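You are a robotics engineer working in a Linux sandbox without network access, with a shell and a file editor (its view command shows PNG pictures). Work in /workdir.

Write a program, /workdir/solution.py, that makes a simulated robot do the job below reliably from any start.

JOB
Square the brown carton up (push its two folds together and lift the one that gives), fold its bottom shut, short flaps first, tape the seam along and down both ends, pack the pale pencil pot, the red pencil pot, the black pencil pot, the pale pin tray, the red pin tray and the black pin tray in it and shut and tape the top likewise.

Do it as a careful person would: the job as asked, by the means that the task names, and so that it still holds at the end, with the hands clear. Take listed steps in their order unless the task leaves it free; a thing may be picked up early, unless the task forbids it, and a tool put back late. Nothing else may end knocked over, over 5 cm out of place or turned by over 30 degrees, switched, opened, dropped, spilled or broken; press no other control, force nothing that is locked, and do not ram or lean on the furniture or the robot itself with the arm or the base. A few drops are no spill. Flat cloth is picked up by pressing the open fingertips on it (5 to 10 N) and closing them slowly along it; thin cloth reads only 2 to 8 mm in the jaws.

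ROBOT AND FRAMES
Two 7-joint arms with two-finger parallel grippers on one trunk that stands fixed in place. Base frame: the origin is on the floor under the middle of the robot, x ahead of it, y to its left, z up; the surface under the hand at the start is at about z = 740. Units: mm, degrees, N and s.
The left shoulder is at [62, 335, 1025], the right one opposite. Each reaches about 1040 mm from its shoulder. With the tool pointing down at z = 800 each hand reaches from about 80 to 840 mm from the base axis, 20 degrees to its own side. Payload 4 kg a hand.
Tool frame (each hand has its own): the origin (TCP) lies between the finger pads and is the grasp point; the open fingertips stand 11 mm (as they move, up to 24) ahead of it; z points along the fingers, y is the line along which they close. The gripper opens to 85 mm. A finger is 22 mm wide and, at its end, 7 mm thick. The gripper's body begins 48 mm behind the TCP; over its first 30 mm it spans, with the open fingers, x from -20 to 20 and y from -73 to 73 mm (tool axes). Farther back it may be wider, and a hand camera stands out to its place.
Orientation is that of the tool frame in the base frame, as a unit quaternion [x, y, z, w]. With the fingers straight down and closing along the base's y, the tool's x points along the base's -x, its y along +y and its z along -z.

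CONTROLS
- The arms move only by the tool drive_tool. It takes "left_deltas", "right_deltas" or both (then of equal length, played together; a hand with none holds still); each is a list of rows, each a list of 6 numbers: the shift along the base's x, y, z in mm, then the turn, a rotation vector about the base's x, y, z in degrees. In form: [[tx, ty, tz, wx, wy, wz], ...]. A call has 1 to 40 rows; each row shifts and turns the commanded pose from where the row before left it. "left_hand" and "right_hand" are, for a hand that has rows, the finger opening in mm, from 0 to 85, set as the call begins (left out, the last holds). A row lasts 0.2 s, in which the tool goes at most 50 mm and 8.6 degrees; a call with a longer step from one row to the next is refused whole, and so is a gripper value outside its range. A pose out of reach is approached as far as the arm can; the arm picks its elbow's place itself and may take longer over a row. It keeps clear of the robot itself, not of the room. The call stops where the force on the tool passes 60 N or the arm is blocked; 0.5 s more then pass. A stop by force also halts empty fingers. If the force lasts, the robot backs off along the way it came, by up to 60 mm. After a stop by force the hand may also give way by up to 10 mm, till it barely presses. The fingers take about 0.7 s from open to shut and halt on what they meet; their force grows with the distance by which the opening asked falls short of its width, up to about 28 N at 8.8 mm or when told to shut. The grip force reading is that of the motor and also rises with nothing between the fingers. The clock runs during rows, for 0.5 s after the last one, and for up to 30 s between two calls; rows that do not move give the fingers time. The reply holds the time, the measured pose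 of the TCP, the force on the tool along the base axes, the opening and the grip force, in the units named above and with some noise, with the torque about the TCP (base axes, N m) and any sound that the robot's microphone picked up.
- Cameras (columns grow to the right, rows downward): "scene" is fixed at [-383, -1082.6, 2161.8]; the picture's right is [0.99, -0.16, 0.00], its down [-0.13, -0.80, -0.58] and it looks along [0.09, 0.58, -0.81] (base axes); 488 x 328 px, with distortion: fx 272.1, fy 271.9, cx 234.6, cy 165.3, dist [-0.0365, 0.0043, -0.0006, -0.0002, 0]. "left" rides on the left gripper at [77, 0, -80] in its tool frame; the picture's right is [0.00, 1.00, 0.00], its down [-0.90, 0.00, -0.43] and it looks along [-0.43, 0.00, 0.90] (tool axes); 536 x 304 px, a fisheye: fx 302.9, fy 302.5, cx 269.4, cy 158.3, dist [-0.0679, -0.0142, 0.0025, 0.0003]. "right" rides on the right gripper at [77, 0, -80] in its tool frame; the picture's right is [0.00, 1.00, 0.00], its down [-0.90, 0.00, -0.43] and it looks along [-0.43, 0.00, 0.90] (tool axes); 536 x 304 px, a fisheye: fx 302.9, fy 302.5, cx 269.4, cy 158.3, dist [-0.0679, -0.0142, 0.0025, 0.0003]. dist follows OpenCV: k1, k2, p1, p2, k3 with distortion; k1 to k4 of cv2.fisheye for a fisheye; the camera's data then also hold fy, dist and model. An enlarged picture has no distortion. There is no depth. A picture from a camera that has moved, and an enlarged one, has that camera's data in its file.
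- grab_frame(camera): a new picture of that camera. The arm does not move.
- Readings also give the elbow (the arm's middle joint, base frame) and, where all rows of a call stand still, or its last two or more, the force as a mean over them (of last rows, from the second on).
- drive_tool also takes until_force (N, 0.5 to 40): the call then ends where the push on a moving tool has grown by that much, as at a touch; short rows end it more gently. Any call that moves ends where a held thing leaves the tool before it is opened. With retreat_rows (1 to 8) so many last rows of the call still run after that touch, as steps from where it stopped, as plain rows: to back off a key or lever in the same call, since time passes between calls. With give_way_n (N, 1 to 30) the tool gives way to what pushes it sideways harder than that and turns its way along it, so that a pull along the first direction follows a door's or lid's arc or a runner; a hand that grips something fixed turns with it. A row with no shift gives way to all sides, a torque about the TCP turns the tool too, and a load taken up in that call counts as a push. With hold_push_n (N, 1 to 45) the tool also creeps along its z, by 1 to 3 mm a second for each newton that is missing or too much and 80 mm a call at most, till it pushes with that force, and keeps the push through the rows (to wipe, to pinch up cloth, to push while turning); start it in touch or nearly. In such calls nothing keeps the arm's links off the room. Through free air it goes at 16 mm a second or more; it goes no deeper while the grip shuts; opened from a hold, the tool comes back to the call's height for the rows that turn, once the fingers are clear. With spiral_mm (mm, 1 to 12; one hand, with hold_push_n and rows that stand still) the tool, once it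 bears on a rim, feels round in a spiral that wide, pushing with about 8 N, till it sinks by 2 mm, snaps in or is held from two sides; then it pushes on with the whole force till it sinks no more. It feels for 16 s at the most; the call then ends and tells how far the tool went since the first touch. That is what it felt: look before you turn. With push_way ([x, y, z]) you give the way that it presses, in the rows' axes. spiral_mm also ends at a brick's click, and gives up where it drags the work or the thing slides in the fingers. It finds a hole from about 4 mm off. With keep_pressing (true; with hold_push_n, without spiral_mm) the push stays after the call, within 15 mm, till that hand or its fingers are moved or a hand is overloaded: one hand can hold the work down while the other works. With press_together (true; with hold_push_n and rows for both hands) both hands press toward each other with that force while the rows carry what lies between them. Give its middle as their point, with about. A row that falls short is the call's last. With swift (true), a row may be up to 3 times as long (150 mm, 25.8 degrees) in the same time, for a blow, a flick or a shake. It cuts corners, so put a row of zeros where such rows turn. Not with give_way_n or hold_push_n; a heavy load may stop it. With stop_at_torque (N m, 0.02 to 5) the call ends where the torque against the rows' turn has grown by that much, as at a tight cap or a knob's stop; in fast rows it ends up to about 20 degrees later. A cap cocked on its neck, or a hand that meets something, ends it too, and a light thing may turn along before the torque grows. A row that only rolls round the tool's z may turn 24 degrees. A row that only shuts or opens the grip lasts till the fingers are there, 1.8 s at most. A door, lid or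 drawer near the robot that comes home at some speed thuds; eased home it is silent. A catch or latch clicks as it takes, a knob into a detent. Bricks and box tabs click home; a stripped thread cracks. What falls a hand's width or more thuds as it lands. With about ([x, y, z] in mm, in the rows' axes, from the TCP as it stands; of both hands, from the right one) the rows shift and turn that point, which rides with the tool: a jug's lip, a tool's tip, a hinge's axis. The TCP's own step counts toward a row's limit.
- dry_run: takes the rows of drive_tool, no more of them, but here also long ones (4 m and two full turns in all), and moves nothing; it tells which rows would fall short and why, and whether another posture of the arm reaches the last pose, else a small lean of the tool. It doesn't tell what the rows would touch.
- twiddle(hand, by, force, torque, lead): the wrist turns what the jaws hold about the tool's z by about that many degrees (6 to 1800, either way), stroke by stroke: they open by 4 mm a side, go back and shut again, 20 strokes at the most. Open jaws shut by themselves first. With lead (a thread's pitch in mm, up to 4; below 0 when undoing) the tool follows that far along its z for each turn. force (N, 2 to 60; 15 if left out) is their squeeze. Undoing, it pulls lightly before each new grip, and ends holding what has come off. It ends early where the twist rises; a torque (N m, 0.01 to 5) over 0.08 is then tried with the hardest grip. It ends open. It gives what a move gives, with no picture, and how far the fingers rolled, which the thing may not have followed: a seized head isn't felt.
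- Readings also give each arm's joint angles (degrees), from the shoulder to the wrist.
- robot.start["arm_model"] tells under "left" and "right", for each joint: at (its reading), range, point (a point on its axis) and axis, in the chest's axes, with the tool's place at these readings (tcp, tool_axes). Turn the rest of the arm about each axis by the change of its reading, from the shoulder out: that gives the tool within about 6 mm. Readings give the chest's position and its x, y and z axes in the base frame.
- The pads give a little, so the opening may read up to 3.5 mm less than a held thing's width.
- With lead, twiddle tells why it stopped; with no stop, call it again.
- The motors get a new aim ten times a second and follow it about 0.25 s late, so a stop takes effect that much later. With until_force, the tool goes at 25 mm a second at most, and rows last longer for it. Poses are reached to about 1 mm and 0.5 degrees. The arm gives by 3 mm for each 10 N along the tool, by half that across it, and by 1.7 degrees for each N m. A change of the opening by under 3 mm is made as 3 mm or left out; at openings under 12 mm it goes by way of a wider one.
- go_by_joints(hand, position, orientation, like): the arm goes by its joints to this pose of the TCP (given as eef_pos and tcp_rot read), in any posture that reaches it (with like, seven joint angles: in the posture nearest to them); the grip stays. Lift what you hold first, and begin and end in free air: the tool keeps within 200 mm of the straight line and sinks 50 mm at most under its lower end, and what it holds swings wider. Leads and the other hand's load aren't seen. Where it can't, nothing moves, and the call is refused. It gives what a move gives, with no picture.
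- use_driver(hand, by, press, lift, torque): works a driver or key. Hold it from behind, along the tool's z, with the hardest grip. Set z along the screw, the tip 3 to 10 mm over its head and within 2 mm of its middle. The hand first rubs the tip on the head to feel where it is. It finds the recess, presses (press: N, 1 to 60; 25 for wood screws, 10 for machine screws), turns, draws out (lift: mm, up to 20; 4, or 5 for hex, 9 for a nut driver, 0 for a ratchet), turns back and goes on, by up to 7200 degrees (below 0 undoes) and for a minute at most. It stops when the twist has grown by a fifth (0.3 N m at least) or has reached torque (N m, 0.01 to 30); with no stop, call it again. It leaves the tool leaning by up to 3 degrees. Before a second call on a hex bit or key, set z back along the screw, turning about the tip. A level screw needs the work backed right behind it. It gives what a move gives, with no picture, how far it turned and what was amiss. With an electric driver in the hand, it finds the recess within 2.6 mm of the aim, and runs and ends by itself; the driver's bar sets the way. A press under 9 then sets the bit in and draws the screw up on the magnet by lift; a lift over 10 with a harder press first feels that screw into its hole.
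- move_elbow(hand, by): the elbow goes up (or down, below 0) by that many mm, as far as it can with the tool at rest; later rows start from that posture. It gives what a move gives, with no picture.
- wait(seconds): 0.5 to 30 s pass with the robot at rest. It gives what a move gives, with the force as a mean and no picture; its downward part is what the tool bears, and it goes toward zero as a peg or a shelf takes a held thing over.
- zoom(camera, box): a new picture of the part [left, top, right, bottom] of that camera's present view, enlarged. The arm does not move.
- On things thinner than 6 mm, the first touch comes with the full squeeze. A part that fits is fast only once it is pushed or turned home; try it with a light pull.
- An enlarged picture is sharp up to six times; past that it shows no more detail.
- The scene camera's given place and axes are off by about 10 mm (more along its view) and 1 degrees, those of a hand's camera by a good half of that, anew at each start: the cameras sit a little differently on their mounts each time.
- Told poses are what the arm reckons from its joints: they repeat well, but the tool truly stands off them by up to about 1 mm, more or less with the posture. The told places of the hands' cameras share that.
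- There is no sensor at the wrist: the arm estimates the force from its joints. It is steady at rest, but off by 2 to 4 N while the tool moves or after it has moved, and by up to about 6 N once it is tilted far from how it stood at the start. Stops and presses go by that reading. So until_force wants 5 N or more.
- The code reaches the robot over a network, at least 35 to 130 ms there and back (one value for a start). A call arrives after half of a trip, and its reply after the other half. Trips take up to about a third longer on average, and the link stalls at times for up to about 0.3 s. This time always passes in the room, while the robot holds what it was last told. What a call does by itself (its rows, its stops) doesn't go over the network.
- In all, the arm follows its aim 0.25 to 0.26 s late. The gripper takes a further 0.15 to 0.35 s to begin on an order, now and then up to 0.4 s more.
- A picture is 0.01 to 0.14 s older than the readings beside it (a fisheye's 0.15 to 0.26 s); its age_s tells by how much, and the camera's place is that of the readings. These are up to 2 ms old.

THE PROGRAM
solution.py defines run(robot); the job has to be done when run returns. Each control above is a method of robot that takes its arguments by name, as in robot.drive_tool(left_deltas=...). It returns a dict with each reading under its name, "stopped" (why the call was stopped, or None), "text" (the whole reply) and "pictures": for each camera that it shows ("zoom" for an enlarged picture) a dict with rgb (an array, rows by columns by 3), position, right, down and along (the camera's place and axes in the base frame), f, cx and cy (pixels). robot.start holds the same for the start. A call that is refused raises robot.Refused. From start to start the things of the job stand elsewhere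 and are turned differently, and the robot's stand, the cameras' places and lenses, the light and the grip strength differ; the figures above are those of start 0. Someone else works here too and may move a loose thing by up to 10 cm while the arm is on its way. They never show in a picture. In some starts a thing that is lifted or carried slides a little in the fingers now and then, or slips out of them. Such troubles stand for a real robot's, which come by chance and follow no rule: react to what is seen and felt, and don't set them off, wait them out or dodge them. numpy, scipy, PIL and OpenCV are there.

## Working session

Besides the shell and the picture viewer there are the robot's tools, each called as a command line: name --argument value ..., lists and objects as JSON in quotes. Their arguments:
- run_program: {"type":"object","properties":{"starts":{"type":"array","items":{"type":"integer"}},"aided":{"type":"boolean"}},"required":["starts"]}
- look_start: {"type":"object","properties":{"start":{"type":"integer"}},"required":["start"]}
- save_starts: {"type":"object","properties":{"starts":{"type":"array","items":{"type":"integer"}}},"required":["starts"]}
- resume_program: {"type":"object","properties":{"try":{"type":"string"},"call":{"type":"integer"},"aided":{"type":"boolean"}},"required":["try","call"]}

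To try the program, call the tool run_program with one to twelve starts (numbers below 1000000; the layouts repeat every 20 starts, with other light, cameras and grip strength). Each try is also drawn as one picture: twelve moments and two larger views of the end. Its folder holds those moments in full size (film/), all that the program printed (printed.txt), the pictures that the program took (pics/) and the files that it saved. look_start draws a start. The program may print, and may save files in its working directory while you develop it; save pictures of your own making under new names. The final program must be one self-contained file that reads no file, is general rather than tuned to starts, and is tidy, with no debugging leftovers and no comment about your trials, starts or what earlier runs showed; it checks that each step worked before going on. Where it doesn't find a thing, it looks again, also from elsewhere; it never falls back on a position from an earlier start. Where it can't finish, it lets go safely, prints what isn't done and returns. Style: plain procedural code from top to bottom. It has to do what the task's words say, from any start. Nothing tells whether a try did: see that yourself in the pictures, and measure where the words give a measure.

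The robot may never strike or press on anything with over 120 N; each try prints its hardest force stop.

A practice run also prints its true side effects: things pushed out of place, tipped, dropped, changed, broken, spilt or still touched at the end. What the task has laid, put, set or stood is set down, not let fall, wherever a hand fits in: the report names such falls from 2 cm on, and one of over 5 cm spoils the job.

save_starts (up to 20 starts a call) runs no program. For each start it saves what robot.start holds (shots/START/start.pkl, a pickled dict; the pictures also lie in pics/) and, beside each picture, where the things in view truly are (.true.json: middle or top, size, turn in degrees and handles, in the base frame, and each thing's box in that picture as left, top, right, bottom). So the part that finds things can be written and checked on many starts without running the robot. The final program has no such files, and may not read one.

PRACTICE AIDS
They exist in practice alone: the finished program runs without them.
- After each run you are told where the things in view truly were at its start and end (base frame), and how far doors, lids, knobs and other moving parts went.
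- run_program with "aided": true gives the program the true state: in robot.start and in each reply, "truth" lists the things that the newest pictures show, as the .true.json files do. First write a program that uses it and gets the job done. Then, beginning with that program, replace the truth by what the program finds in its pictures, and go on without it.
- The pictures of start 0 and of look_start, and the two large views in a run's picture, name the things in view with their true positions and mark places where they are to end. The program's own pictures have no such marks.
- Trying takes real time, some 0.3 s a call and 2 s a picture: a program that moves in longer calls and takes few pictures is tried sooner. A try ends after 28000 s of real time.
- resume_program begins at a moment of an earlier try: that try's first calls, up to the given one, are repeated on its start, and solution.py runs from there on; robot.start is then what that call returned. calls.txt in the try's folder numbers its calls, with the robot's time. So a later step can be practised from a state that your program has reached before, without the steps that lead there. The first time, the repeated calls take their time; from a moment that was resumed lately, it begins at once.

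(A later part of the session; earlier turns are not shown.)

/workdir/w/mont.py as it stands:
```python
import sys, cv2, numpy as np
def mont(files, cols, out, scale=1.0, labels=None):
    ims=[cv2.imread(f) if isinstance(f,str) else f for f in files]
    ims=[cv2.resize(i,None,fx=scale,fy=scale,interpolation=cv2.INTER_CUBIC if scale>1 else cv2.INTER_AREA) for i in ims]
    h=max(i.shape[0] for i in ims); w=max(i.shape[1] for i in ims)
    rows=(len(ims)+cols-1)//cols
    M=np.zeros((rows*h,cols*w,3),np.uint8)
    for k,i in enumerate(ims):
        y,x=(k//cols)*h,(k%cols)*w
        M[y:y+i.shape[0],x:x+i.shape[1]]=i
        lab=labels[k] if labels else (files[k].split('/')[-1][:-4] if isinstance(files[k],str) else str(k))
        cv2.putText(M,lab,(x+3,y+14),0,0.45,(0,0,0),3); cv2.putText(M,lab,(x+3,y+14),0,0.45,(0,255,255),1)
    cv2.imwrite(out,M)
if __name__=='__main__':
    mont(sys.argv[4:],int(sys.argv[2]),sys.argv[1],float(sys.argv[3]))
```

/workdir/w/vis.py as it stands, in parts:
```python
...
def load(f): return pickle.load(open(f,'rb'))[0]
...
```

```bash
cd /workdir; ls; ls w; ls runs | tail -30; cat w/lib1.py; cat w/kin.py
```

```text
pics
runs
shots
solution.py
start0
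w
box.py
e1.py
e10.py
e11.py
e12.py
e13.py
e14.py
e15.py
e16.py
e17.py
e18.py
e19.py
e2.py
e3.py
e4.py
e5.py
e6.py
e7.py
e8.py
e9.py
film.py
gun.py
kin.py
lib0.py
lib1.py
m.png
m2.png
mm.py
mont.py
pr.sh
t1.py
t2.py
t3.py
t4.py
vis.py
016_start7
016_start8
016_start9
017_start3
018_start3
019_start3
020_start3
021_start3
022_start3
023_start3
024_start3
025_start3
026_start3
027_start3
028_start3
029_start3
030_start3
031_start3
032_start3
033_start3
034_start0
034_start1
034_start2
034_start3
034_start4
034_start5
034_start6
034_start7
034_start8
034_start9
import numpy as np, cv2, pickle, json
from scipy.spatial.transform import Rotation as Rot
np.set_printoptions(precision=1, suppress=True, linewidth=200)
HANDS = ('left','right')
class S: pass
def init(robot):
    S.robot = robot; S.last = robot.start; S.n = 0
    S.cmd = {h: pose(h) for h in HANDS}
def unit(v):
    v = np.array(v, float); return v/np.linalg.norm(v)
def frame(z, y):
    z = unit(z); y = np.array(y, float); y = unit(y - z*(y@z)); return np.column_stack([np.cross(y, z), y, z])
def frame_zx(z, x):
    z = unit(z); x = np.array(x, float); x = unit(x - z*(x@z)); return np.column_stack([x, np.cross(z, x), z])
def rv(axis, deg): return Rot.from_rotvec(unit(axis)*np.radians(deg)).as_matrix()
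def sind(a): return np.sin(np.radians(a))
def cosd(a): return np.cos(np.radians(a))
UP = np.array([0,0,1.]); DOWN = frame([0,0,-1],[0,1,0])
def pose(h): return np.array(S.last[h+'_eef_pos'], float), Rot.from_quat(S.last[h+'_tcp_rot']).as_matrix()
def force(h): return np.array(S.last[h+'_force'], float)
def show(tag='', hands=HANDS):
    r = S.last
    print(tag, 't', r['time'], 'stopped', r['stopped'])
    for h in hands:
        print('   ', h[0], r[h+'_eef_pos'], 'err', pose(h)[0]-S.cmd[h][0], '%.1f'%np.degrees(Rot.from_matrix(pose(h)[1]@S.cmd[h][1].T).magnitude()), 'F', r[h+'_force'], 'gap', r[h+'_finger_gap'], r[h+'_grasp_force'], [int(a) for a in r[h+'_joint angles']])
def rows_for(ways, step=45., ang=8.):
    """ways: hand -> list of poses (equal lengths). Returns rows."""
    cur = dict(S.cmd); rows = {h: [] for h in ways}
    for i in range(len(next(iter(ways.values())))):
        d = {}
        for h in ways:
            p, R = ways[h][i]
            d[h] = np.r_[np.array(p,float)-cur[h][0], Rot.from_matrix(R@cur[h][1].T).as_rotvec(degrees=True)]
            cur[h] = (np.array(p,float), R)
        n = int(max(1, max(max(np.ceil(np.linalg.norm(x[:3])/step), np.ceil(np.linalg.norm(x[3:])/ang)) for x in d.values())))
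        for h in ways: rows[h] += [[float(v) for v in d[h]/n]]*n
    return rows, cur
def go(left=None, right=None, lg=None, rg=None, step=45., ang=8., hold=0, **kw):
    ways = {h: (w if isinstance(w, list) else [w]) for h, w in (('left',left),('right',right)) if w is not None}
    for h, g in (('left',lg),('right',rg)):
        if g is not None and h not in ways: ways[h] = [S.cmd[h]]*(len(next(iter(ways.values()))) if ways else 1)
    rows, cur = rows_for(ways, step, ang)
    for h in rows: rows[h] += [[0.]*6]*hold
    n = len(next(iter(rows.values())))
    for i in range(0, n, 40):
        a = {h+'_deltas': rows[h][i:i+40] for h in rows}
        if lg is not None: a['left_hand'] = lg
        if rg is not None: a['right_hand'] = rg
        S.last = S.robot.drive_tool(**a, **kw)
        if S.last['stopped']: break
    for h in ways:
        S.cmd[h] = pose(h) if (S.last['stopped'] or kw) else cur[h]
    return S.last
def sync():
    S.cmd = {h: pose(h) for h in HANDS}
def wait(s): S.last = S.robot.wait(seconds=s); return S.last
def save(p, name, r=None):
    pickle.dump((p, r and {k:v for k,v in r.items() if k!='pictures'}), open(name+'.pkl','wb')); cv2.imwrite(name+'.png', p['rgb'][:,:,::-1])
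def grab(cam, name=None):
    r = S.robot.grab_frame(camera=cam); p = r['pictures'][cam]; S.pic = r
    if name: save(p, name, r)
    return p
def zoom(cam, box, name=None):
    r = S.robot.zoom(camera=cam, box=box); p = r['pictures']['zoom']; S.pic = r
    if name: save(p, name, r)
    return p
CAM_P = np.array([77.,0,-80]); CAM_R = np.array([[0,1,0],[-0.9027,0,-0.4302],[-0.4302,0,0.9027]]).T
def cam_pose(eye, target, up=(0,0,1)):
    al = unit(np.array(target,float)-eye); up = np.array(up,float)
    dn = unit(up - al*(up@al))
    C = np.column_stack([np.cross(dn, al), dn, al]); R = C@CAM_R.T
    return np.array(eye,float) - R@CAM_P, R
def zoom_at(cam, X, half, name=None):
    if cam == 'scene':
        if not hasattr(S,'scene'): S.scene = S.robot.start['pictures'].get('scene') or grab('scene')
        p = S.scene; d = np.array(X,float)-p['position']; x,y,z = d@p['right'], d@p['down'], d@p['along']
        u, v = p['cx']+p['f']*x/z, p['cy']+p['f']*y/z; H, W = 328, 488; f = p['f']
    else:
        P, R = pose(cam); d = (R@CAM_R).T@(np.array(X,float)-P-R@CAM_P); x,y,z = d
        rr = np.hypot(x,y); th = np.arctan2(rr,z); td = th*(1-0.068*th**2-0.014*th**4); f = 302.9
        u, v = 269+f*td*x/rr, 158+f*td*y/rr; H, W = 304, 536
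    h = half*f/np.linalg.norm(d)
    return zoom(cam, [int(max(0,u-h)),int(max(0,v-h)),int(min(W,u+h)),int(min(H,v+h))], name)
def truth(r=None):
    r = r or S.last
    return {t['name'].replace('brown carton ','').replace('brown carton','carton'): t for t in r.get('truth', [])}
def state(tag='', r=None):
    t = truth(r)
    s = ' '.join(f"{n.replace(' flap','').replace('bottom','B').replace('top','T').replace(' wall','W').replace(' ','')}={v['now']:.1f}" for n, v in sorted(t.items()) if 'now' in v)
    for n in ('carton','red tape gun'):
        if n in t: s += f" | {n} {t[n]['centre']} y{t[n]['yaw']} t{t[n]['tilt']}"
    print(tag, s)
def snap(tag, X, half=260):
    S.n += 1; zoom_at('scene', X, half, f's{S.n:02d}_{tag}'); state(tag, S.pic)
def go2(**kw):
    """go, and go on after a 'left the tool' stop"""
    for _ in range(3):
        r = go(**kw)
        if not (r['stopped'] and 'left the tool' in r['stopped']): return r
        for h in HANDS:
            if isinstance(kw.get(h), list): kw[h] = kw[h][-1:]
    return r
def heard(): return [l[7:] for l in S.last['text'].split('\n') if l.startswith('heard')]
ARM = {}
def skew(a): return np.array([[0,-a[2],a[1]],[a[2],0,-a[0]],[-a[1],a[0],0]])
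def load_arms(start):
    for h in HANDS:
        m = start['arm_model'][h]; ax = [unit(a) for a in m['axis']]; chest = np.array(start['chest position'])
        ARM[h] = dict(at=np.array(m['at']), lim=np.array(m['range']), pt=np.array(m['point'])+chest, ax=np.array(ax),
                      K=[skew(a) for a in ax], tcp=np.array(m['tcp'])+chest, R=Rot.from_matrix(np.array(m['tool_axes']).T).as_matrix())
def fk(h, Q):
    m = ARM[h]; d = np.radians(Q-m['at']); n = len(Q)
    R = np.tile(np.eye(3), (n,1,1)); t = np.zeros((n,3)); pts = np.zeros((n,7,3)); axs = np.zeros((n,7,3))
    s, c = np.sin(d)[...,None,None], 1-np.cos(d)[...,None,None]
    for i in range(7):
        pts[:,i] = R@m['pt'][i]+t; axs[:,i] = R@m['ax'][i]; K = m['K'][i]
        R = R@(np.eye(3)+s[:,i]*K+c[:,i]*(K@K)); t = pts[:,i]-R@m['pt'][i]
    return R@m['tcp']+t, R@m['R'], pts, axs
def ik(h, Q, p, R, iters=40, w=300.):
    Q = np.array(Q, float)
    for _ in range(iters):
        p1, R1, pts, axs = fk(h, Q)
        e = np.hstack([p-p1, w*Rot.from_matrix(R@R1.transpose(0,2,1)).as_rotvec()])
        n = np.linalg.norm(e, axis=1)
        if n.max() < 0.5: break
        Jt = np.concatenate([np.cross(axs, p1[:,None]-pts), w*axs], axis=2)
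        e *= np.minimum(1, 120/(n+1e-9))[:,None]
        Q += np.degrees(Jt@np.linalg.solve(Jt.transpose(0,2,1)@Jt+100*np.eye(6), e[...,None]))[...,0]
    return Q, n, pts
def joints(h): return np.array(S.last[h+'_joint angles'])
def densify(path, step=60., ang=15.):
    out = [path[0]]
    for p, R in path[1:]:
        p0, R0 = out[-1]; w = Rot.from_matrix(R@R0.T).as_rotvec()
        n = int(max(1, np.ceil(np.linalg.norm(p-p0)/step), np.ceil(np.degrees(np.linalg.norm(w))/ang)))
        out += [(p0+(p-p0)*k/n, Rot.from_rotvec(w*k/n).as_matrix()@R0) for k in range(1, n+1)]
    return out
def strain(h, Q, miss, pts):
    room = ARM[h]['lim'][:,1]-np.abs(Q)
    room[:,3] = np.minimum(145-Q[:,3], Q[:,3]-2)
    c = (np.maximum(0, 22-room)**2).sum(1)/50+np.minimum(miss, 100)*(miss > 1)
    c += (np.maximum(0, 1150-pts[:,3,2])/50)**2+(1450-pts[:,3,2])/300
    c += (Q[:,2]/120)**2
    side = 1 if h == 'left' else -1
    c += (np.maximum(0, 200-side*pts[:,3,1])/60)**2
    return c
def path_cost(h, Q, path):
    worst = np.zeros(len(Q)); tr = []
    for p, R in densify(path):
        Q, miss, pts = ik(h, Q, p, R, 5); worst = np.maximum(worst, strain(h, Q, miss, pts)); tr.append(Q)
    return worst, np.array(tr)
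def postures(h, p, R):
    side = 1 if h == 'left' else -1
    az = -side*np.degrees(np.arctan2(p[1]-side*330, p[0]-60))
    Q = np.array([[az+j3*0.8, 30, j3, 90, j5, j6, j7] for j3 in range(-90, 91, 20) for j5, j6 in ((0,70),(90,70),(-90,70)) for j7 in (-90, 90)], float)
    Q, miss, _ = ik(h, Q, p, R, 50); Q = Q[miss < 1]
    flip = Q+[0,0,0,0,180,0,180]; flip[:,5] *= -1
    Q = (np.vstack([Q, flip])+180) % 360-180
    Q = Q[((Q > ARM[h]['lim'][:,0]) & (Q < ARM[h]['lim'][:,1])).all(1)]
    return Q[np.unique(np.round(Q/8), axis=0, return_index=True)[1]]
def best_posture(h, path, verbose=False):
    Q = postures(h, *path[0])
    if not len(Q): return None, 1e3
    c, tr = path_cost(h, Q, path); k = np.argmin(c)
    if verbose: print('  posture', h, 'cost %.1f'%c[k], tr[0,k].astype(int), tr[-1,k].astype(int), 'max', np.abs(tr[:,k]).max(0).astype(int))
    return Q[k], c[k]
def enter(h, path, verbose=True):
    q, c = best_posture(h, path, verbose)
    p, R = path[0]
    S.last = S.robot.go_by_joints(hand=h, position=[float(v) for v in p], orientation=[float(v) for v in Rot.from_matrix(R).as_quat()], like=[float(v) for v in q])
    S.cmd[h] = pose(h)
```

```bash
cd /workdir; cat w/box.py w/gun.py w/vis.py w/mm.py w/film.py w/pr.sh w/e19.py
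```

```text
def tipz(g): return np.interp(g, [0,40,50,70,85], [24,22.7,22.3,17,11])
def tip_pose(p, R, off): return (p-R@np.array(off,float), R)
def tip_now(h, off): p, R = pose(h); return p+R@np.array(off,float)
def pinch_pose(h, c, M, rho, lam, gap, off=(0,0), skew=0, g=50):
    """M: u, n, a. rho: direction of the hand's lean, from n toward a."""
    sg = -1 if h == 'left' else 1; u, n, a = M.T
    along = n*cosd(skew)+u*sind(skew); out = sg*(u*cosd(skew)-n*sind(skew))
    r = along*cosd(rho)+a*sind(rho)
    R = frame_zx(-(out*sind(lam)+r*cosd(lam)), r)
    return tip_pose(c+sg*110*u+along*off[0]+a*off[1]+out*gap, R, (11,0,tipz(g)))
def flip_frames(c0, M0, c1, turn, n=8):
    hi = 740+168; out = []
    for k, z in [(0,c0[2]),(0,(c0[2]+hi)/2)]+[(i/n,hi) for i in range(1,n)]+[(1,max(c1[2]+20,hi-15)),(1,c1[2])]:
        c = c0+(c1-c0)*k; c[2] = z; out.append((c, rv(M0[:,0], turn*k)@M0))
    return out
def touch_pose(p, nrm, R, g=0, finger=0):
    """Fingertips (or one of them) against the surface point p with outward normal nrm."""
    n = np.abs(R.T@nrm); half = 3.5 if finger else g/2+7
    return tip_pose(p+nrm*(11*n[0]+half*n[1]), R, (0, finger*(g/2+3.5), tipz(g)))
def flap_point(T, out, along, b, r, gap=0, short=False):
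    """Point on a flap's outer face; out: the wall's normal; b: fold angle."""
    d = UP*cosd(b)-out*sind(b); n = out*cosd(b)+UP*sind(b)
    return T+out*(112 if short else 82)-4*short*UP+along+d*r+n*(1.5+gap), n
def edge_pose(T, out, along, b, R, g, press, back=0):
    """Fingertips from above on the free edge of a long flap."""
    p = T+out*82+along+(UP*cosd(b)-out*sind(b))*(82-press)+1.5*sind(b)*UP+back*out
    return touch_pose(p, UP, R, g)
ROLLER = np.array([141.5,-50.5,0.])
def gun_grip(gamma, xg=-55):
    z = np.array([sind(gamma),0,-cosd(gamma)]); x = np.array([cosd(gamma),0,sind(gamma)])
    return np.array([xg,-17,2.]), frame_zx(z, x)
def hand_for_gun(G, grip):
    return G[0]+G[1]@grip[0], G[1]@grip[1]
def gun_at(roller, s, phi):
    x = -(s*cosd(phi)+UP*sind(phi)); y = -s*sind(phi)+UP*cosd(phi)
    R = np.column_stack([x,y,np.cross(x,y)]); return roller-R@ROLLER, R
def gun_err(grip, tag=''):
    t = truth(S.pic).get('red tape gun')
    if not t: print(tag, 'gun not seen'); return
    p, R = pose('right'); Rg = R@grip[1].T; pg = p-Rg@grip[0]
    print(tag, 'centre', Rg.T@(np.array(t['centre'])-pg), 'handle', Rg.T@(np.array(t['handles'][0])-pg)-[-93.4,-17,0], 'tilt', t['tilt'], 'F', force('right'), S.last['right_wrist_torque'], 'gap', S.last['right_finger_gap'], S.last['right_grasp_force'])
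def regrip(grip):
    grab('right'); t = truth(S.pic)['red tape gun']
    p, R = pose('right'); Rg = R@grip[1].T; pg = p-Rg@grip[0]
    dc = Rg.T@(np.array(t['centre'])-pg); dh = Rg.T@(np.array(t['handles'][0])-pg)-[-93.4,-17,0]
    S.slip = 'dh %s ry %.1f rz %.1f'%(dh, -(dc[2]-dh[2])/1.63, (dc[1]-dh[1])/1.63)
    Q = Rot.from_rotvec([0, -(dc[2]-dh[2])/93.4, (dc[1]-dh[1])/93.4]).as_matrix()
    return Q.T@(grip[0]-dc), Q.T@grip[1]
def roller_true(grip):
    g = regrip(grip); p, R = pose('right'); Rg = R@g[1].T
    return p+Rg@(ROLLER-g[0])
import numpy as np, cv2, pickle
def project(p, X):
    d = np.asarray(X,float)-p['position']; x, y, z = d@p['right'], d@p['down'], d@p['along']
    fy = p.get('fy', p['f']); k = p.get('dist')
    if p.get('model') == 'fisheye':
        r = np.hypot(x,y)+1e-9; t = np.arctan2(r,z); s = t*(1+k[0]*t**2+k[1]*t**4+k[2]*t**6+k[3]*t**8)/r; a, b = x*s, y*s
    else:
        a, b = x/z, y/z
        if k is not None: r2 = a*a+b*b; s = 1+k[0]*r2+k[1]*r2*r2; a, b = a*s, b*s
    return np.stack([p['cx']+p['f']*a, p['cy']+fy*b], -1)
def ray(p, u, v):
    return p['along']+p['right']*(u-p['cx'])/p['f']+p['down']*(v-p['cy'])/p['f']
def ortho(p, O, ex, ey, xr, yr, res, grid=10):
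    xs = np.arange(xr[0], xr[1], res); ys = np.arange(yr[1], yr[0], -res)
    X = np.asarray(O,float)+xs[None,:,None]*np.asarray(ex)+ys[:,None,None]*np.asarray(ey)
    uv = project(p, X).astype(np.float32)
    im = cv2.remap(p['rgb'][:,:,::-1].copy(), uv[...,0], uv[...,1], cv2.INTER_CUBIC)
    if grid:
        ov = im.copy()
        for x in range(int(np.ceil(xr[0]/grid))*grid, int(xr[1]), grid):
            c = int((x-xr[0])/res); cv2.line(ov,(c,0),(c,im.shape[0]),(255,255,255),1); cv2.putText(im,str(x),(c+1,12),0,0.35,(0,255,255),1)
        for y in range(int(np.ceil(yr[0]/grid))*grid, int(yr[1]), grid):
            c = int((yr[1]-y)/res); cv2.line(ov,(0,c),(im.shape[1],c),(255,255,255),1); cv2.putText(im,str(y),(1,c-2),0,0.35,(0,255,255),1)
        im = cv2.addWeighted(im,0.8,ov,0.2,0)
    return im
def load(f): return pickle.load(open(f,'rb'))[0]
def tri(obs):
    A = np.zeros((3,3)); b = np.zeros(3)
    for p,u,v in obs:
        d = ray(p,u,v); d /= np.linalg.norm(d); M = np.eye(3)-np.outer(d,d); A += M; b += M@p['position']
    return np.linalg.solve(A,b)
import sys,glob,cv2,os; sys.path.insert(0,'/workdir/w')
from mont import mont
# usage: mm.py cols scale rot(0/1) patterns...   (in the newest run, or RUN=...)
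run=os.environ.get('RUN') and glob.glob('/workdir/runs/'+os.environ['RUN']+'*')[0] or sorted(glob.glob('/workdir/runs/*'))[-1]
f=[x for p in sys.argv[4:] for x in sorted(glob.glob(run+'/'+p+('' if p.endswith('.png') else '*.png')))]
ims=[cv2.imread(x) for x in f]
if sys.argv[3]=='1': ims=[cv2.rotate(i,cv2.ROTATE_180) if i.shape[1]==536 else i for i in ims]
mont(ims,int(sys.argv[1]),'/workdir/w/m.png',float(sys.argv[2]),[os.path.basename(x)[:-4] for x in f])
import cv2,glob,numpy as np,sys,os
run=os.environ.get('RUN') and glob.glob('/workdir/runs/'+os.environ['RUN']+'*')[0] or sorted(glob.glob('/workdir/runs/*'))[-1]
fs=sorted(glob.glob(run+'/film/*.png'))
if len(sys.argv)>1: fs=[fs[int(i)] for i in sys.argv[1:]]
ims=[cv2.resize(cv2.imread(f)[160:380,390:610],None,fx=1.6,fy=1.6,interpolation=cv2.INTER_CUBIC) for f in fs]
for i,f in zip(ims,fs): cv2.putText(i,f.split('/')[-1],(2,12),0,0.5,(0,255,255))
while len(ims)%4: ims.append(ims[0]*0)
cv2.imwrite('/workdir/w/m.png',np.vstack([np.hstack(ims[i:i+4]) for i in range(0,len(ims),4)]))
#!/bin/bash
f=$(ls -d /workdir/runs/* | tail -1); [ -n "$RUN" ] && f=$(ls -d /workdir/runs/$RUN*)
sed 's/ stopped None//; s/ leftT=[^ ]*//; s/ rightT=[^ ]*//; s/ backW=[^ ]*//; s/ rightW=[^ ]*//; s/array//g' $f/printed.txt | cut -c1-${1:-170}
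def run(robot):
    init(robot); load_arms(robot.start)
    pickle.dump(robot.start, open('start.pkl','wb'))
    def view(h, eye, target, roll):
        sg = 1 if h == 'left' else -1; y0 = 120 if h == 'left' else -380
        return cam_pose(np.array([eye[0], y0+sg*eye[1], eye[2]], float), [target[0], y0+sg*target[1], 740], up=rv(UP, -sg*roll)@[-1,0,0])
    V = [((420,-60,1150),(480,40),70), ((470,0,1340),(490,0),0), ((440,60,1150),(480,-80),-80), ((460,0,1130),(420,-70),0)]
    for h in HANDS: enter(h, [view(h,*v) for v in V], False)
    for i, v in enumerate(V):
        go(**{h: view(h,*v) for h in HANDS}, hold=2); print(i, [round(float(np.linalg.norm(pose(h)[0]-S.cmd[h][0]))) for h in HANDS], S.last['stopped'] or '', end=' ')
        for h in HANDS: grab(h, f'{h}_{i}')
```

```bash
cd /workdir; for e in e5 e6 e7 e8 e9 e10 e11 e14 e15; do echo "#### $e"; cat w/$e.py; done
```

```text
#### e5
def run(robot):
    init(robot); load_arms(robot.start)
    c = truth()['carton']; yaw = c['yaw']
    u = np.array([cosd(yaw), sind(yaw), 0]); v = np.cross(UP, u)
    O = np.array(c['centre'])-110*u; O[2] = 740
    C = O+190*u+80*UP
    def P(a, b, z): return O+a*u+b*v+z*UP
    def tip(p, R, off=(-11,0,22.3)): return (p-R@np.array(off,float), R)
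    def RL(t): return frame_zx(-UP*cosd(t)+u*sind(t), -u)
    def RR(t): return frame_zx(-UP*cosd(t)-u*sind(t), u)
    def tipat(h): p, R = pose(h); q = p+R@np.array([-11,0,22.3])-O; return np.array([q@u, q@v, q[2]])
    def rep(tag): print(tag, tipat('left'), tipat('right'), force('left'), force('right')); snap(tag, C, 230)
    def poses(t):
        s = np.interp(t, [2,10,25,60], [10,8,3,1])
        B = 220+np.interp(t, [10,70], [0,80])
        beta = max(0, t-82)*47/53
        tl = np.interp(t, [15,80,100], [6,15,28]); tr = np.interp(t, [30,80,135], [10,-15,0])
        over = np.interp(t, [25,60], [0,12])
        w = t-beta
        L = tip(P(B-220*cosd(beta)+s-3*sind(w),0,2.5+220*sind(beta)), RL(tl))
        Rr = tip(P(B+160*cosd(w)-s+3*sind(w),0,3.1+160*sind(w)), RR(tr), (-11,0,22.3-over))
        return L, Rr
    def arc(t0, t1):
        ps = [poses(t) for t in np.linspace(t0, t1, int(abs(t1-t0)/3)+2)]
        go(left=[p[0] for p in ps], right=[p[1] for p in ps], hold=1)
    enter('left', [tip(P(-12,0,250),RL(6))]+[poses(t)[0] for t in (2,80,135)])
    enter('right', [tip(P(392,0,250),RR(10))]+[poses(t)[1] for t in (2,80,135)])
    go(left=tip(P(-12,0,15),RL(6)), right=tip(P(392,0,15),RR(10)), lg=50, rg=50, hold=2)
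    go(left=tip(P(-12,0,2.5),RL(6)), right=tip(P(392,0,8.7),RR(10)), hold=2)
    go(left=tip(P(10,0,2.5),RL(6)), right=tip(P(370,0,8.7),RR(10)), step=3, hold=1)
    t0 = 2
    for t1 in (40, 82, 100, 120, 135, 138):
        arc(t0, t1); rep(f'arc{t1}'); t0 = t1
    wait(20); rep('held')
    for t1 in (120, 100, 85, 70, 60):
        arc(t0, t1); rep(f'back{t1}'); t0 = t1
#### e6
def run(robot):
    init(robot); load_arms(robot.start)
    u = np.array([0,-1.,0]); v = np.cross(UP, u)
    O = np.array([373,-45,740.])
    C = O+190*u+80*UP
    c0 = np.array([375,-252.,740+81]); M0 = np.column_stack([u,UP,-v])
    c1 = c0.copy(); c1[2] = 740+129; c1[1] = -235
    F = flip_frames(c0, M0, c1, -90)
    def pp(h, f, gap, up=0): return pinch_pose(h, f[0]+up*UP, f[1], 20, 58, gap, (15,0), 10)
    ways = {h: [pp(h, f, -4) for f in F] for h in HANDS}
    for h in HANDS:
        enter(h, [pp(h, F[0], 50, 60), pp(h, F[0], 30)]+ways[h])
    go(**{h: pp(h, F[0], 30) for h in HANDS}); snap('near', C)
    for gap in (10,4,0,-4):
        go(**{h: pp(h, F[0], gap) for h in HANDS}, step=8, hold=2); show(f'gap{gap}'); snap('pinch', C)
    go(**{h: ways[h][:5] for h in HANDS}, step=20, ang=5); show('mid'); snap('mid', C)
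    go(**{h: ways[h][5:-1] for h in HANDS}, step=20, ang=5); show('end'); snap('end', C)
    go(**{h: ways[h][-1:] for h in HANDS}, step=8, hold=2); show('down'); snap('down', C)
    go(**{h: [pp(h, F[-1], 15), pp(h, F[-1], 60, 20)] for h in HANDS}, step=8); show('free'); snap('free', C)
    for t in S.pic['truth']: 
        if 'carton' in t['name']: print({k: t[k] for k in t if k in ('name','centre','pivot','now','top')})
#### e7
def run(robot):
    init(robot); load_arms(robot.start)
    u = np.array([cosd(-92),sind(-92),0]); v = np.cross(UP, u)
    T = np.array([374,-235.5,917.])
    def P(a, b, z): return T+a*u+b*v+z*UP
    (pl, Rl), (pr, Rr) = pose('left'), pose('right')
    go(left=[(pl-60*u+20*UP,Rl),(pl-100*u+250*UP,Rl)], right=[(pr+60*u+20*UP,Rr),(pr+100*u+250*UP,Rr)], lg=0, rg=0)
    def RH(sg, t): return frame_zx(-UP*cosd(t)-sg*u*sind(t), v)
    def fl(h, b, r=66, gap=0):
        sg = -1 if h == 'left' else 1
        p = P(sg*(110-r*sind(b)+(3+gap)*cosd(b)), 0, -4+r*cosd(b)+(3+gap)*sind(b))
        R = RH(sg, np.interp(b,[0,90,140],[35,25,15]))
        return tip_pose(p, R, (0,7*np.sign(R[:,1]@(-sg*u))*np.interp(b,[40,80],[1,-1]),24))
    for h in HANDS:
        sg = -1 if h == 'left' else 1
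        enter(h, [tip_pose(P(sg*170,0,200), RH(sg,35), (0,0,24)), fl(h,0), fl(h,90)])
    go(**{h: [fl(h,0,110,25), fl(h,0,66,25), fl(h,0,66,6)] for h in HANDS}, hold=3); snap('near', T, 200)
    F0 = {h: force(h) for h in HANDS}
    def arc(b0, b1):
        go2(**{h: [fl(h,b) for b in np.linspace(b0,b1,int(abs(b1-b0)/8)+2)] for h in HANDS}, hold=3)
        print(b1, [(force(h)-F0[h]) for h in HANDS], [pose(h)[0]-S.cmd[h][0] for h in HANDS]); state('   live')
    b0 = 0
    for b in (20,40,60,80,95):
        arc(b0, b); b0 = b
    snap('b95', T, 200)
    for b in (80,60,40,20):
        arc(b0, b); b0 = b
    snap('b20', T, 200)
    for b in (95,120):
        arc(b0, b); b0 = b
    snap('b120', T, 200)
    arc(120, 20); snap('b20', T, 200)
#### e8
def run(robot):
    init(robot); load_arms(robot.start)
    u = np.array([cosd(-92),sind(-92),0]); v = np.cross(UP, u)
    T = np.array([374,-235.5,917.])
    def P(a, b, z): return T+a*u+b*v+z*UP
    RL = frame_zx(-UP*cosd(35)+u*sind(35), v); RR = frame_zx(-UP, v)
    outer = np.sign(RR[:,1]@u)
    def sl(b, r=62, gap=0): return touch_pose(*flap_point(T, -u, -25*v, b, np.interp(b,[40,90],[r,42]), gap, True), RL)
    def sr(b, r=64, gap=0): return touch_pose(*flap_point(T, u, 42*v, b, r, gap, True), RR, 85, outer)
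    def nl(b, r=64, gap=0): return touch_pose(*flap_point(T, -v, -75*u, b, r, gap), RL)
    def fr(b, r=64, gap=0): return touch_pose(*flap_point(T, v, 45*u, b, r, gap), RR, 85)
    def up(ps, z): return (ps[0]+z*UP, ps[1])
    go(left=[up(pose('left'),80), sl(0,130,20)], right=[up(pose('right'),80), sr(0,130,20)], rg=85, hold=2)
    go(left=sl(0,62,20), right=sr(0,64,20)); snap('near', T, 200)
    go2(left=[sl(b) for b in (0,10,20,30,42,54,66,78,90,95,95)], right=[sr(b) for b in (0,10,20,30,40,50,60,70,80,88,95)], step=15, hold=1); show('short'); snap('short', T, 200)
    go(left=[up(sl(95),30), sl(30,110,20), up(nl(0,64,25),50), nl(0,64,25)], hold=1); snap('N0', T, 200)
    for b0, b1 in ((0,45),(45,91)):
        go2(left=[nl(b) for b in np.linspace(b0,b1,6)], step=15, hold=2); show(f'N{b1}'); snap(f'N{b1}', T, 200)
    go2(right=[up(sr(95),110), up(fr(0,64,25),50), fr(0,64,25)], hold=1); snap('F0', T, 200)
    for b0, b1 in ((0,45),(45,91)):
        go2(right=[fr(b) for b in np.linspace(b0,b1,6)], step=15, hold=2); show(f'F{b1}'); snap(f'F{b1}', T, 200)
    go2(left=up(nl(91),-5), right=up(fr(91),-5), step=3, hold=3); show('press'); state('press')
    go2(left=[nl(b) for b in (80,60,40)]+[up(nl(30),100)], right=[fr(b) for b in (80,60,40)]+[up(fr(30),100)], step=20); snap('free', T, 200)
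    go(right=cam_pose(P(260,0,200), T, up=u*-1+UP*0)); zoom_at('right', T, 150, 's20'); state('free', S.pic)
#### e9
def run(robot):
    init(robot); load_arms(robot.start)
    u = np.array([cosd(-87),sind(-87),0]); v = np.cross(UP, u)
    T = np.array([377,-234,917.])
    def P(a, b, z): return T+a*u+b*v+z*UP
    RL = frame_zx(-UP*cosd(35)+u*sind(35), v); RR = frame_zx(-UP, v)
    def pr(b): return np.interp(b, [0,30,70], [3,2.5,0])
    def bk(b): return np.interp(b, [0,60,90], [3,3,18])
    def nl(b): return edge_pose(T, -v, -68*u, b, RL, 0, pr(b), bk(b))
    def fr(b): return edge_pose(T, v, 45*u, b, RR, 85, pr(b), bk(b))
    def up(ps, z): return (ps[0]+z*UP, ps[1])
    def rep(tag): show(tag); state('   ')
    go(left=[up(pose('left'),40), up(nl(0),20)], hold=1); snap('N0', T, 200)
    go(left=nl(0), step=4, hold=2); rep('N0')
    for b0, b1 in ((0,15),(15,30),(30,50),(50,70),(70,91)):
        go2(left=[nl(b) for b in np.linspace(b0,b1,4)[1:]], step=8, hold=2); rep(f'N{b1}')
    snap('N', T, 200)
    go2(right=[up(pose('right'),110), up(fr(0),20)], hold=1); snap('F0', T, 200)
    go(right=fr(0), step=4, hold=2); rep('F0')
    for b0, b1 in ((0,15),(15,30),(30,50),(50,70),(70,91)):
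        go2(right=[fr(b) for b in np.linspace(b0,b1,4)[1:]], step=8, hold=2); rep(f'F{b1}')
    snap('F', T, 200)
    go2(left=up(nl(91),-4), right=up(fr(91),-4), step=3, hold=3); rep('press')
    go2(left=up(nl(91),120), right=up(fr(91),120), step=10); snap('free', T, 200)
#### e10
def run(robot):
    init(robot); load_arms(robot.start)
    u = np.array([cosd(-87),sind(-87),0]); v = np.cross(UP, u)
    T = np.array([377.5,-231.5,917.])
    def P(a, b, z): return T+a*u+b*v+z*UP
    def up(ps, z): return (ps[0]+z*UP, ps[1])
    def rep(tag): show(tag); state('   ')
    G0 = (np.array([392,-571,769.]), rv(UP,10)); grip = gun_grip(45)
    p, R = hand_for_gun(G0, grip)
    def at(X, phi):
        G = gun_at(X,u,phi); p, R = hand_for_gun(G,grip); Q = rv(G[1][:,1], -2); return X+Q@(p-X), Q@R
    path = [(p+250*UP,R),(p,R),(p+250*UP,R), at(P(0,0,150),60), at(P(-160,0,100),100), at(P(-125,0,-50),100), at(P(125,0,13),42), at(P(125,0,-50),42)]
    go(left=up(pose('left'),50), right=up(pose('right'),50))
    go(left=(pose('left')[0]+[0,250,50], pose('left')[1]))
    enter('right', path)
    go(right=[(p-60*R[:,2]+10*UP,R),(p,R)], rg=60, hold=1)
    go(rg=0, hold=5); show('shut', ['right'])
    go(right=(p+60*UP,R), step=10)
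    go(right=path[2:5], step=25, ang=5, hold=2); snap('up', P(-100,0,150), 300); gun_err(grip); show('up')
    d = unit(-u-v); RL = frame_zx(-(UP*cosd(45)+d*sind(45)), UP)
    hold = touch_pose(P(55,0,1.5), UP, RL, 85)
    enter('left', [(hold[0]-150*RL[:,2]+60*UP, RL), up(hold,70), hold])
    go(left=up(hold,70), lg=85); snap('above', T, 250)
    go(left=up(hold,10), step=10); rep('h10')
    go(left=up(hold,-5), step=3, hold=2); rep('held'); snap('held', T, 250)
    go(right=[at(P(-160,0,-50),100), at(P(-135,0,-50),100)], step=25, hold=2); rep('near'); snap('near', P(-60,0,0), 200); gun_err(grip)
#### e11
def run(robot):
    init(robot); load_arms(robot.start)
    u = np.array([cosd(-87),sind(-87),0]); v = np.cross(UP, u)
    T = np.array([377.5,-231.5,917.])
    def P(a, b, z): return T+a*u+b*v+z*UP
    def up(ps, z): return (ps[0]+z*UP, ps[1])
    def rep(tag): show(tag); state('   ')
    grip = gun_grip(45)
    def at(X, phi):
        G = gun_at(X,-u,phi); p, R = hand_for_gun(G,grip); Q = rv(G[1][:,1], -2); return X+Q@(p-X), Q@R
    path = [at(P(200,0,60),95), at(P(125,0,-50),95), at(P(125,0,13),95), at(P(0,0,13),60), at(P(-125,0,13),42), at(P(-125,0,-50),42)]
    go(right=(pose('right')[0]+[60,80,330], pose('right')[1]), step=30)
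    enter('right', path)
    snap('up', P(100,0,150), 300); gun_err(grip); show('up')
    RL = frame_zx(-(UP*cosd(35)-u*sind(35)), UP)
    hold = touch_pose(P(-60,0,1.5), UP, RL, 85)
    enter('left', [up(hold,180), up(hold,70), hold])
    go(left=up(hold,70), lg=85)
    go(left=up(hold,10), step=10)
    go(left=up(hold,-7), step=3, hold=2); rep('held')
    go(right=[at(P(160,0,-50),95), at(P(135,0,-50),95)], step=25, hold=2); rep('near'); snap('near', P(80,0,0), 150); gun_err(grip)
#### e14
def run(robot):
    init(robot); load_arms(robot.start)
    u = np.array([cosd(-87),sind(-87),0]); v = np.cross(UP, u)
    T = np.array([377.0,-234,917.])
    def P(a, b, z): return T+a*u+b*v+z*UP
    def rep(tag):
        d = roller_true(grip0)-T
        print(tag, 'roller', np.array([d@u,d@v,d[2]]), 'Fr', force('right'), S.last['right_wrist_torque'], 'gap', S.last['right_finger_gap'], heard(), S.last['stopped'], S.slip)
    grip0 = gun_grip(45)
    def at(X, phi): return hand_for_gun(gun_at(X,-u,phi),grip)
    S.scene = grab('scene'); grip = regrip(grip0)
    go(left=(S.cmd['left'][0]-12*UP, S.cmd['left'][1]), step=4); rep('hold')
    go(right=[at(P(145,0,-50),f) for f in (95,105,115,125)], step=20, ang=5, hold=2); rep('tilt'); grip = regrip(grip0)
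    for a in (130,126,122,118,114):
        go(right=at(P(a,0,-50),125), step=2, hold=2); rep('u%d'%a)
    snap('touch', P(113,0,-30), 90)
    for z in (-35,-20,-5):
        go(right=at(P(114,0,z),125), step=4, hold=2); rep('z%d'%z); snap('z%d'%z, P(113,0,-30), 90)
    go(right=at(P(150,0,-5),125), step=5, hold=2); rep('off'); snap('off', P(113,0,-30), 90)
#### e15
def run(robot):
    init(robot); load_arms(robot.start)
    u = np.array([cosd(-87),sind(-87),0]); v = np.cross(UP, u)
    T = np.array([379.0,-234,917.])
    def P(a, b, z): return T+a*u+b*v+z*UP
    def rep(tag):
        d = roller_true(grip0)-T
        print(tag, 'roller', np.array([d@u,d@v,d[2]]), 'Fr', force('right'), S.last['right_wrist_torque'], 'gap', S.last['right_finger_gap'], heard(), S.last['stopped'], S.slip)
    grip0 = gun_grip(45)
    def at(X, phi): return hand_for_gun(gun_at(X,-u,phi),grip)
    S.scene = grab('scene'); grip = regrip(grip0)
    go(right=[at(P(150,0,40),105), at(P(105,0,40),80)], step=20, ang=5, hold=2); rep('above'); zoom_at('scene', P(113,0,-10), 90, 's01')
    grip = regrip(grip0)
    go(right=at(P(105,0,18),80), step=6, hold=2); rep('18')
    a = 105
    for z in (13,12,11,10,8):
        go(right=at(P(a,0,z),80), step=2, hold=1); a -= 20
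        go(right=at(P(a,0,z),80), step=5, hold=2); rep('z%d u%d'%(z,a))
    zoom_at('scene', P(70,0,-10), 110, 's02')
    go(right=at(P(a,0,60),80), step=8, hold=2); rep('up'); zoom_at('scene', P(70,0,-10), 110, 's03')
```

```bash
cd /workdir; RUN=034_start3 python3 w/mm.py 2 1.0 0 'left_' 'right_'; ls runs/034_start3 runs/034_start3/pics
```

```text
runs/034_start3:
calls.txt
film
film.png
left_0.pkl
left_0.png
left_1.pkl
left_1.png
left_2.pkl
left_2.png
left_3.pkl
left_3.png
pics
printed.txt
right_0.pkl
right_0.png
right_1.pkl
right_1.png
right_2.pkl
right_2.png
right_3.pkl
right_3.png
solution.py
start.pkl

runs/034_start3/pics:
000_left.json
000_left.png
000_right.json
000_right.png
000_scene.json
000_scene.png
005_left.json
005_left.png
006_right.json
006_right.png
009_left.json
009_left.png
010_right.json
010_right.png
013_left.json
013_left.png
014_right.json
014_right.png
016_left.json
016_left.png
017_right.json
017_right.png
```

View /workdir/w/m.png

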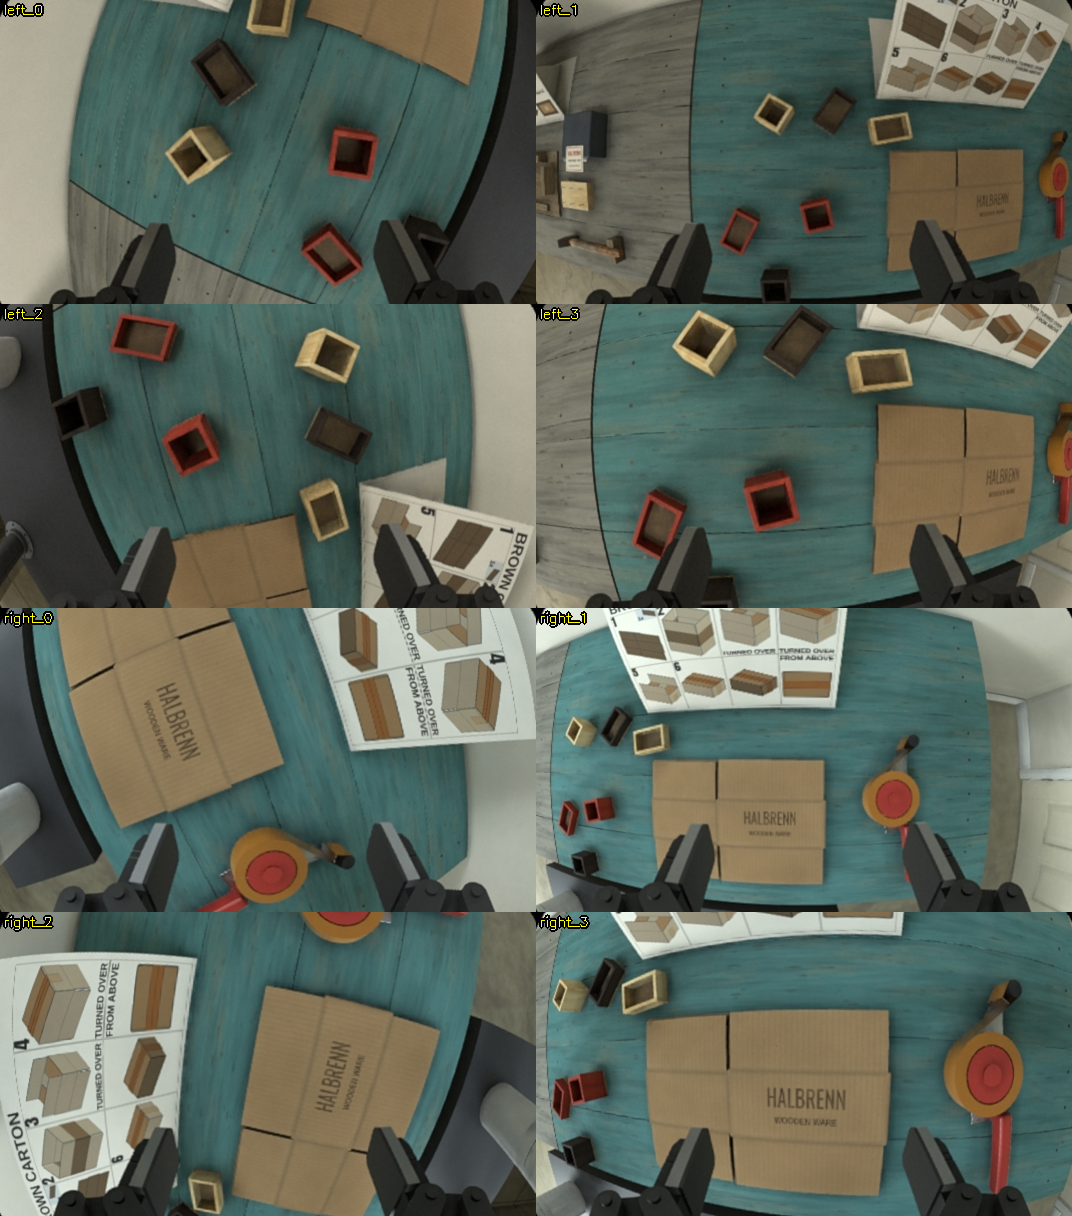

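```bash
cd /workdir; python3 - <<'E'
import cv2,sys
sys.path.insert(0,'w')
from mont import mont
f=[f'runs/034_start{k}/{h}_1.png' for k in (0,1,2,4,5,6,7,9) for h in ('left','right')]
mont([cv2.imread(x) for x in f],4,'w/m.png',0.75,[x[9:-4] for x in f])
E
python3 - <<'E'
import pickle
p,r=pickle.load(open('/workdir/runs/034_start3/right_1.pkl','rb'))
print({k:v for k,v in p.items() if k!='rgb'})
print(r['right_eef_pos'],r['right_tcp_rot'])
for t in r['truth']: print({k:v for k,v in t.items() if k!='box'})
E
```

```text
{'position': array([ 471. , -380.4, 1341.6]), 'right': array([ 0.0035, -1.    , -0.0036]), 'down': array([-0.9994, -0.0034, -0.0337]), 'along': array([ 0.0337,  0.0037, -0.9994]), 'f': 302.9, 'cx': 269.4, 'cy': 158.3, 'fy': 302.5, 'dist': array([-0.0679, -0.0142,  0.0025,  0.0003]), 'model': 'fisheye', 'age_s': 0.2}Traceback (most recent call last):
  File "<stdin>", line 4, in <module>
KeyError: 'right_eef_pos'
```

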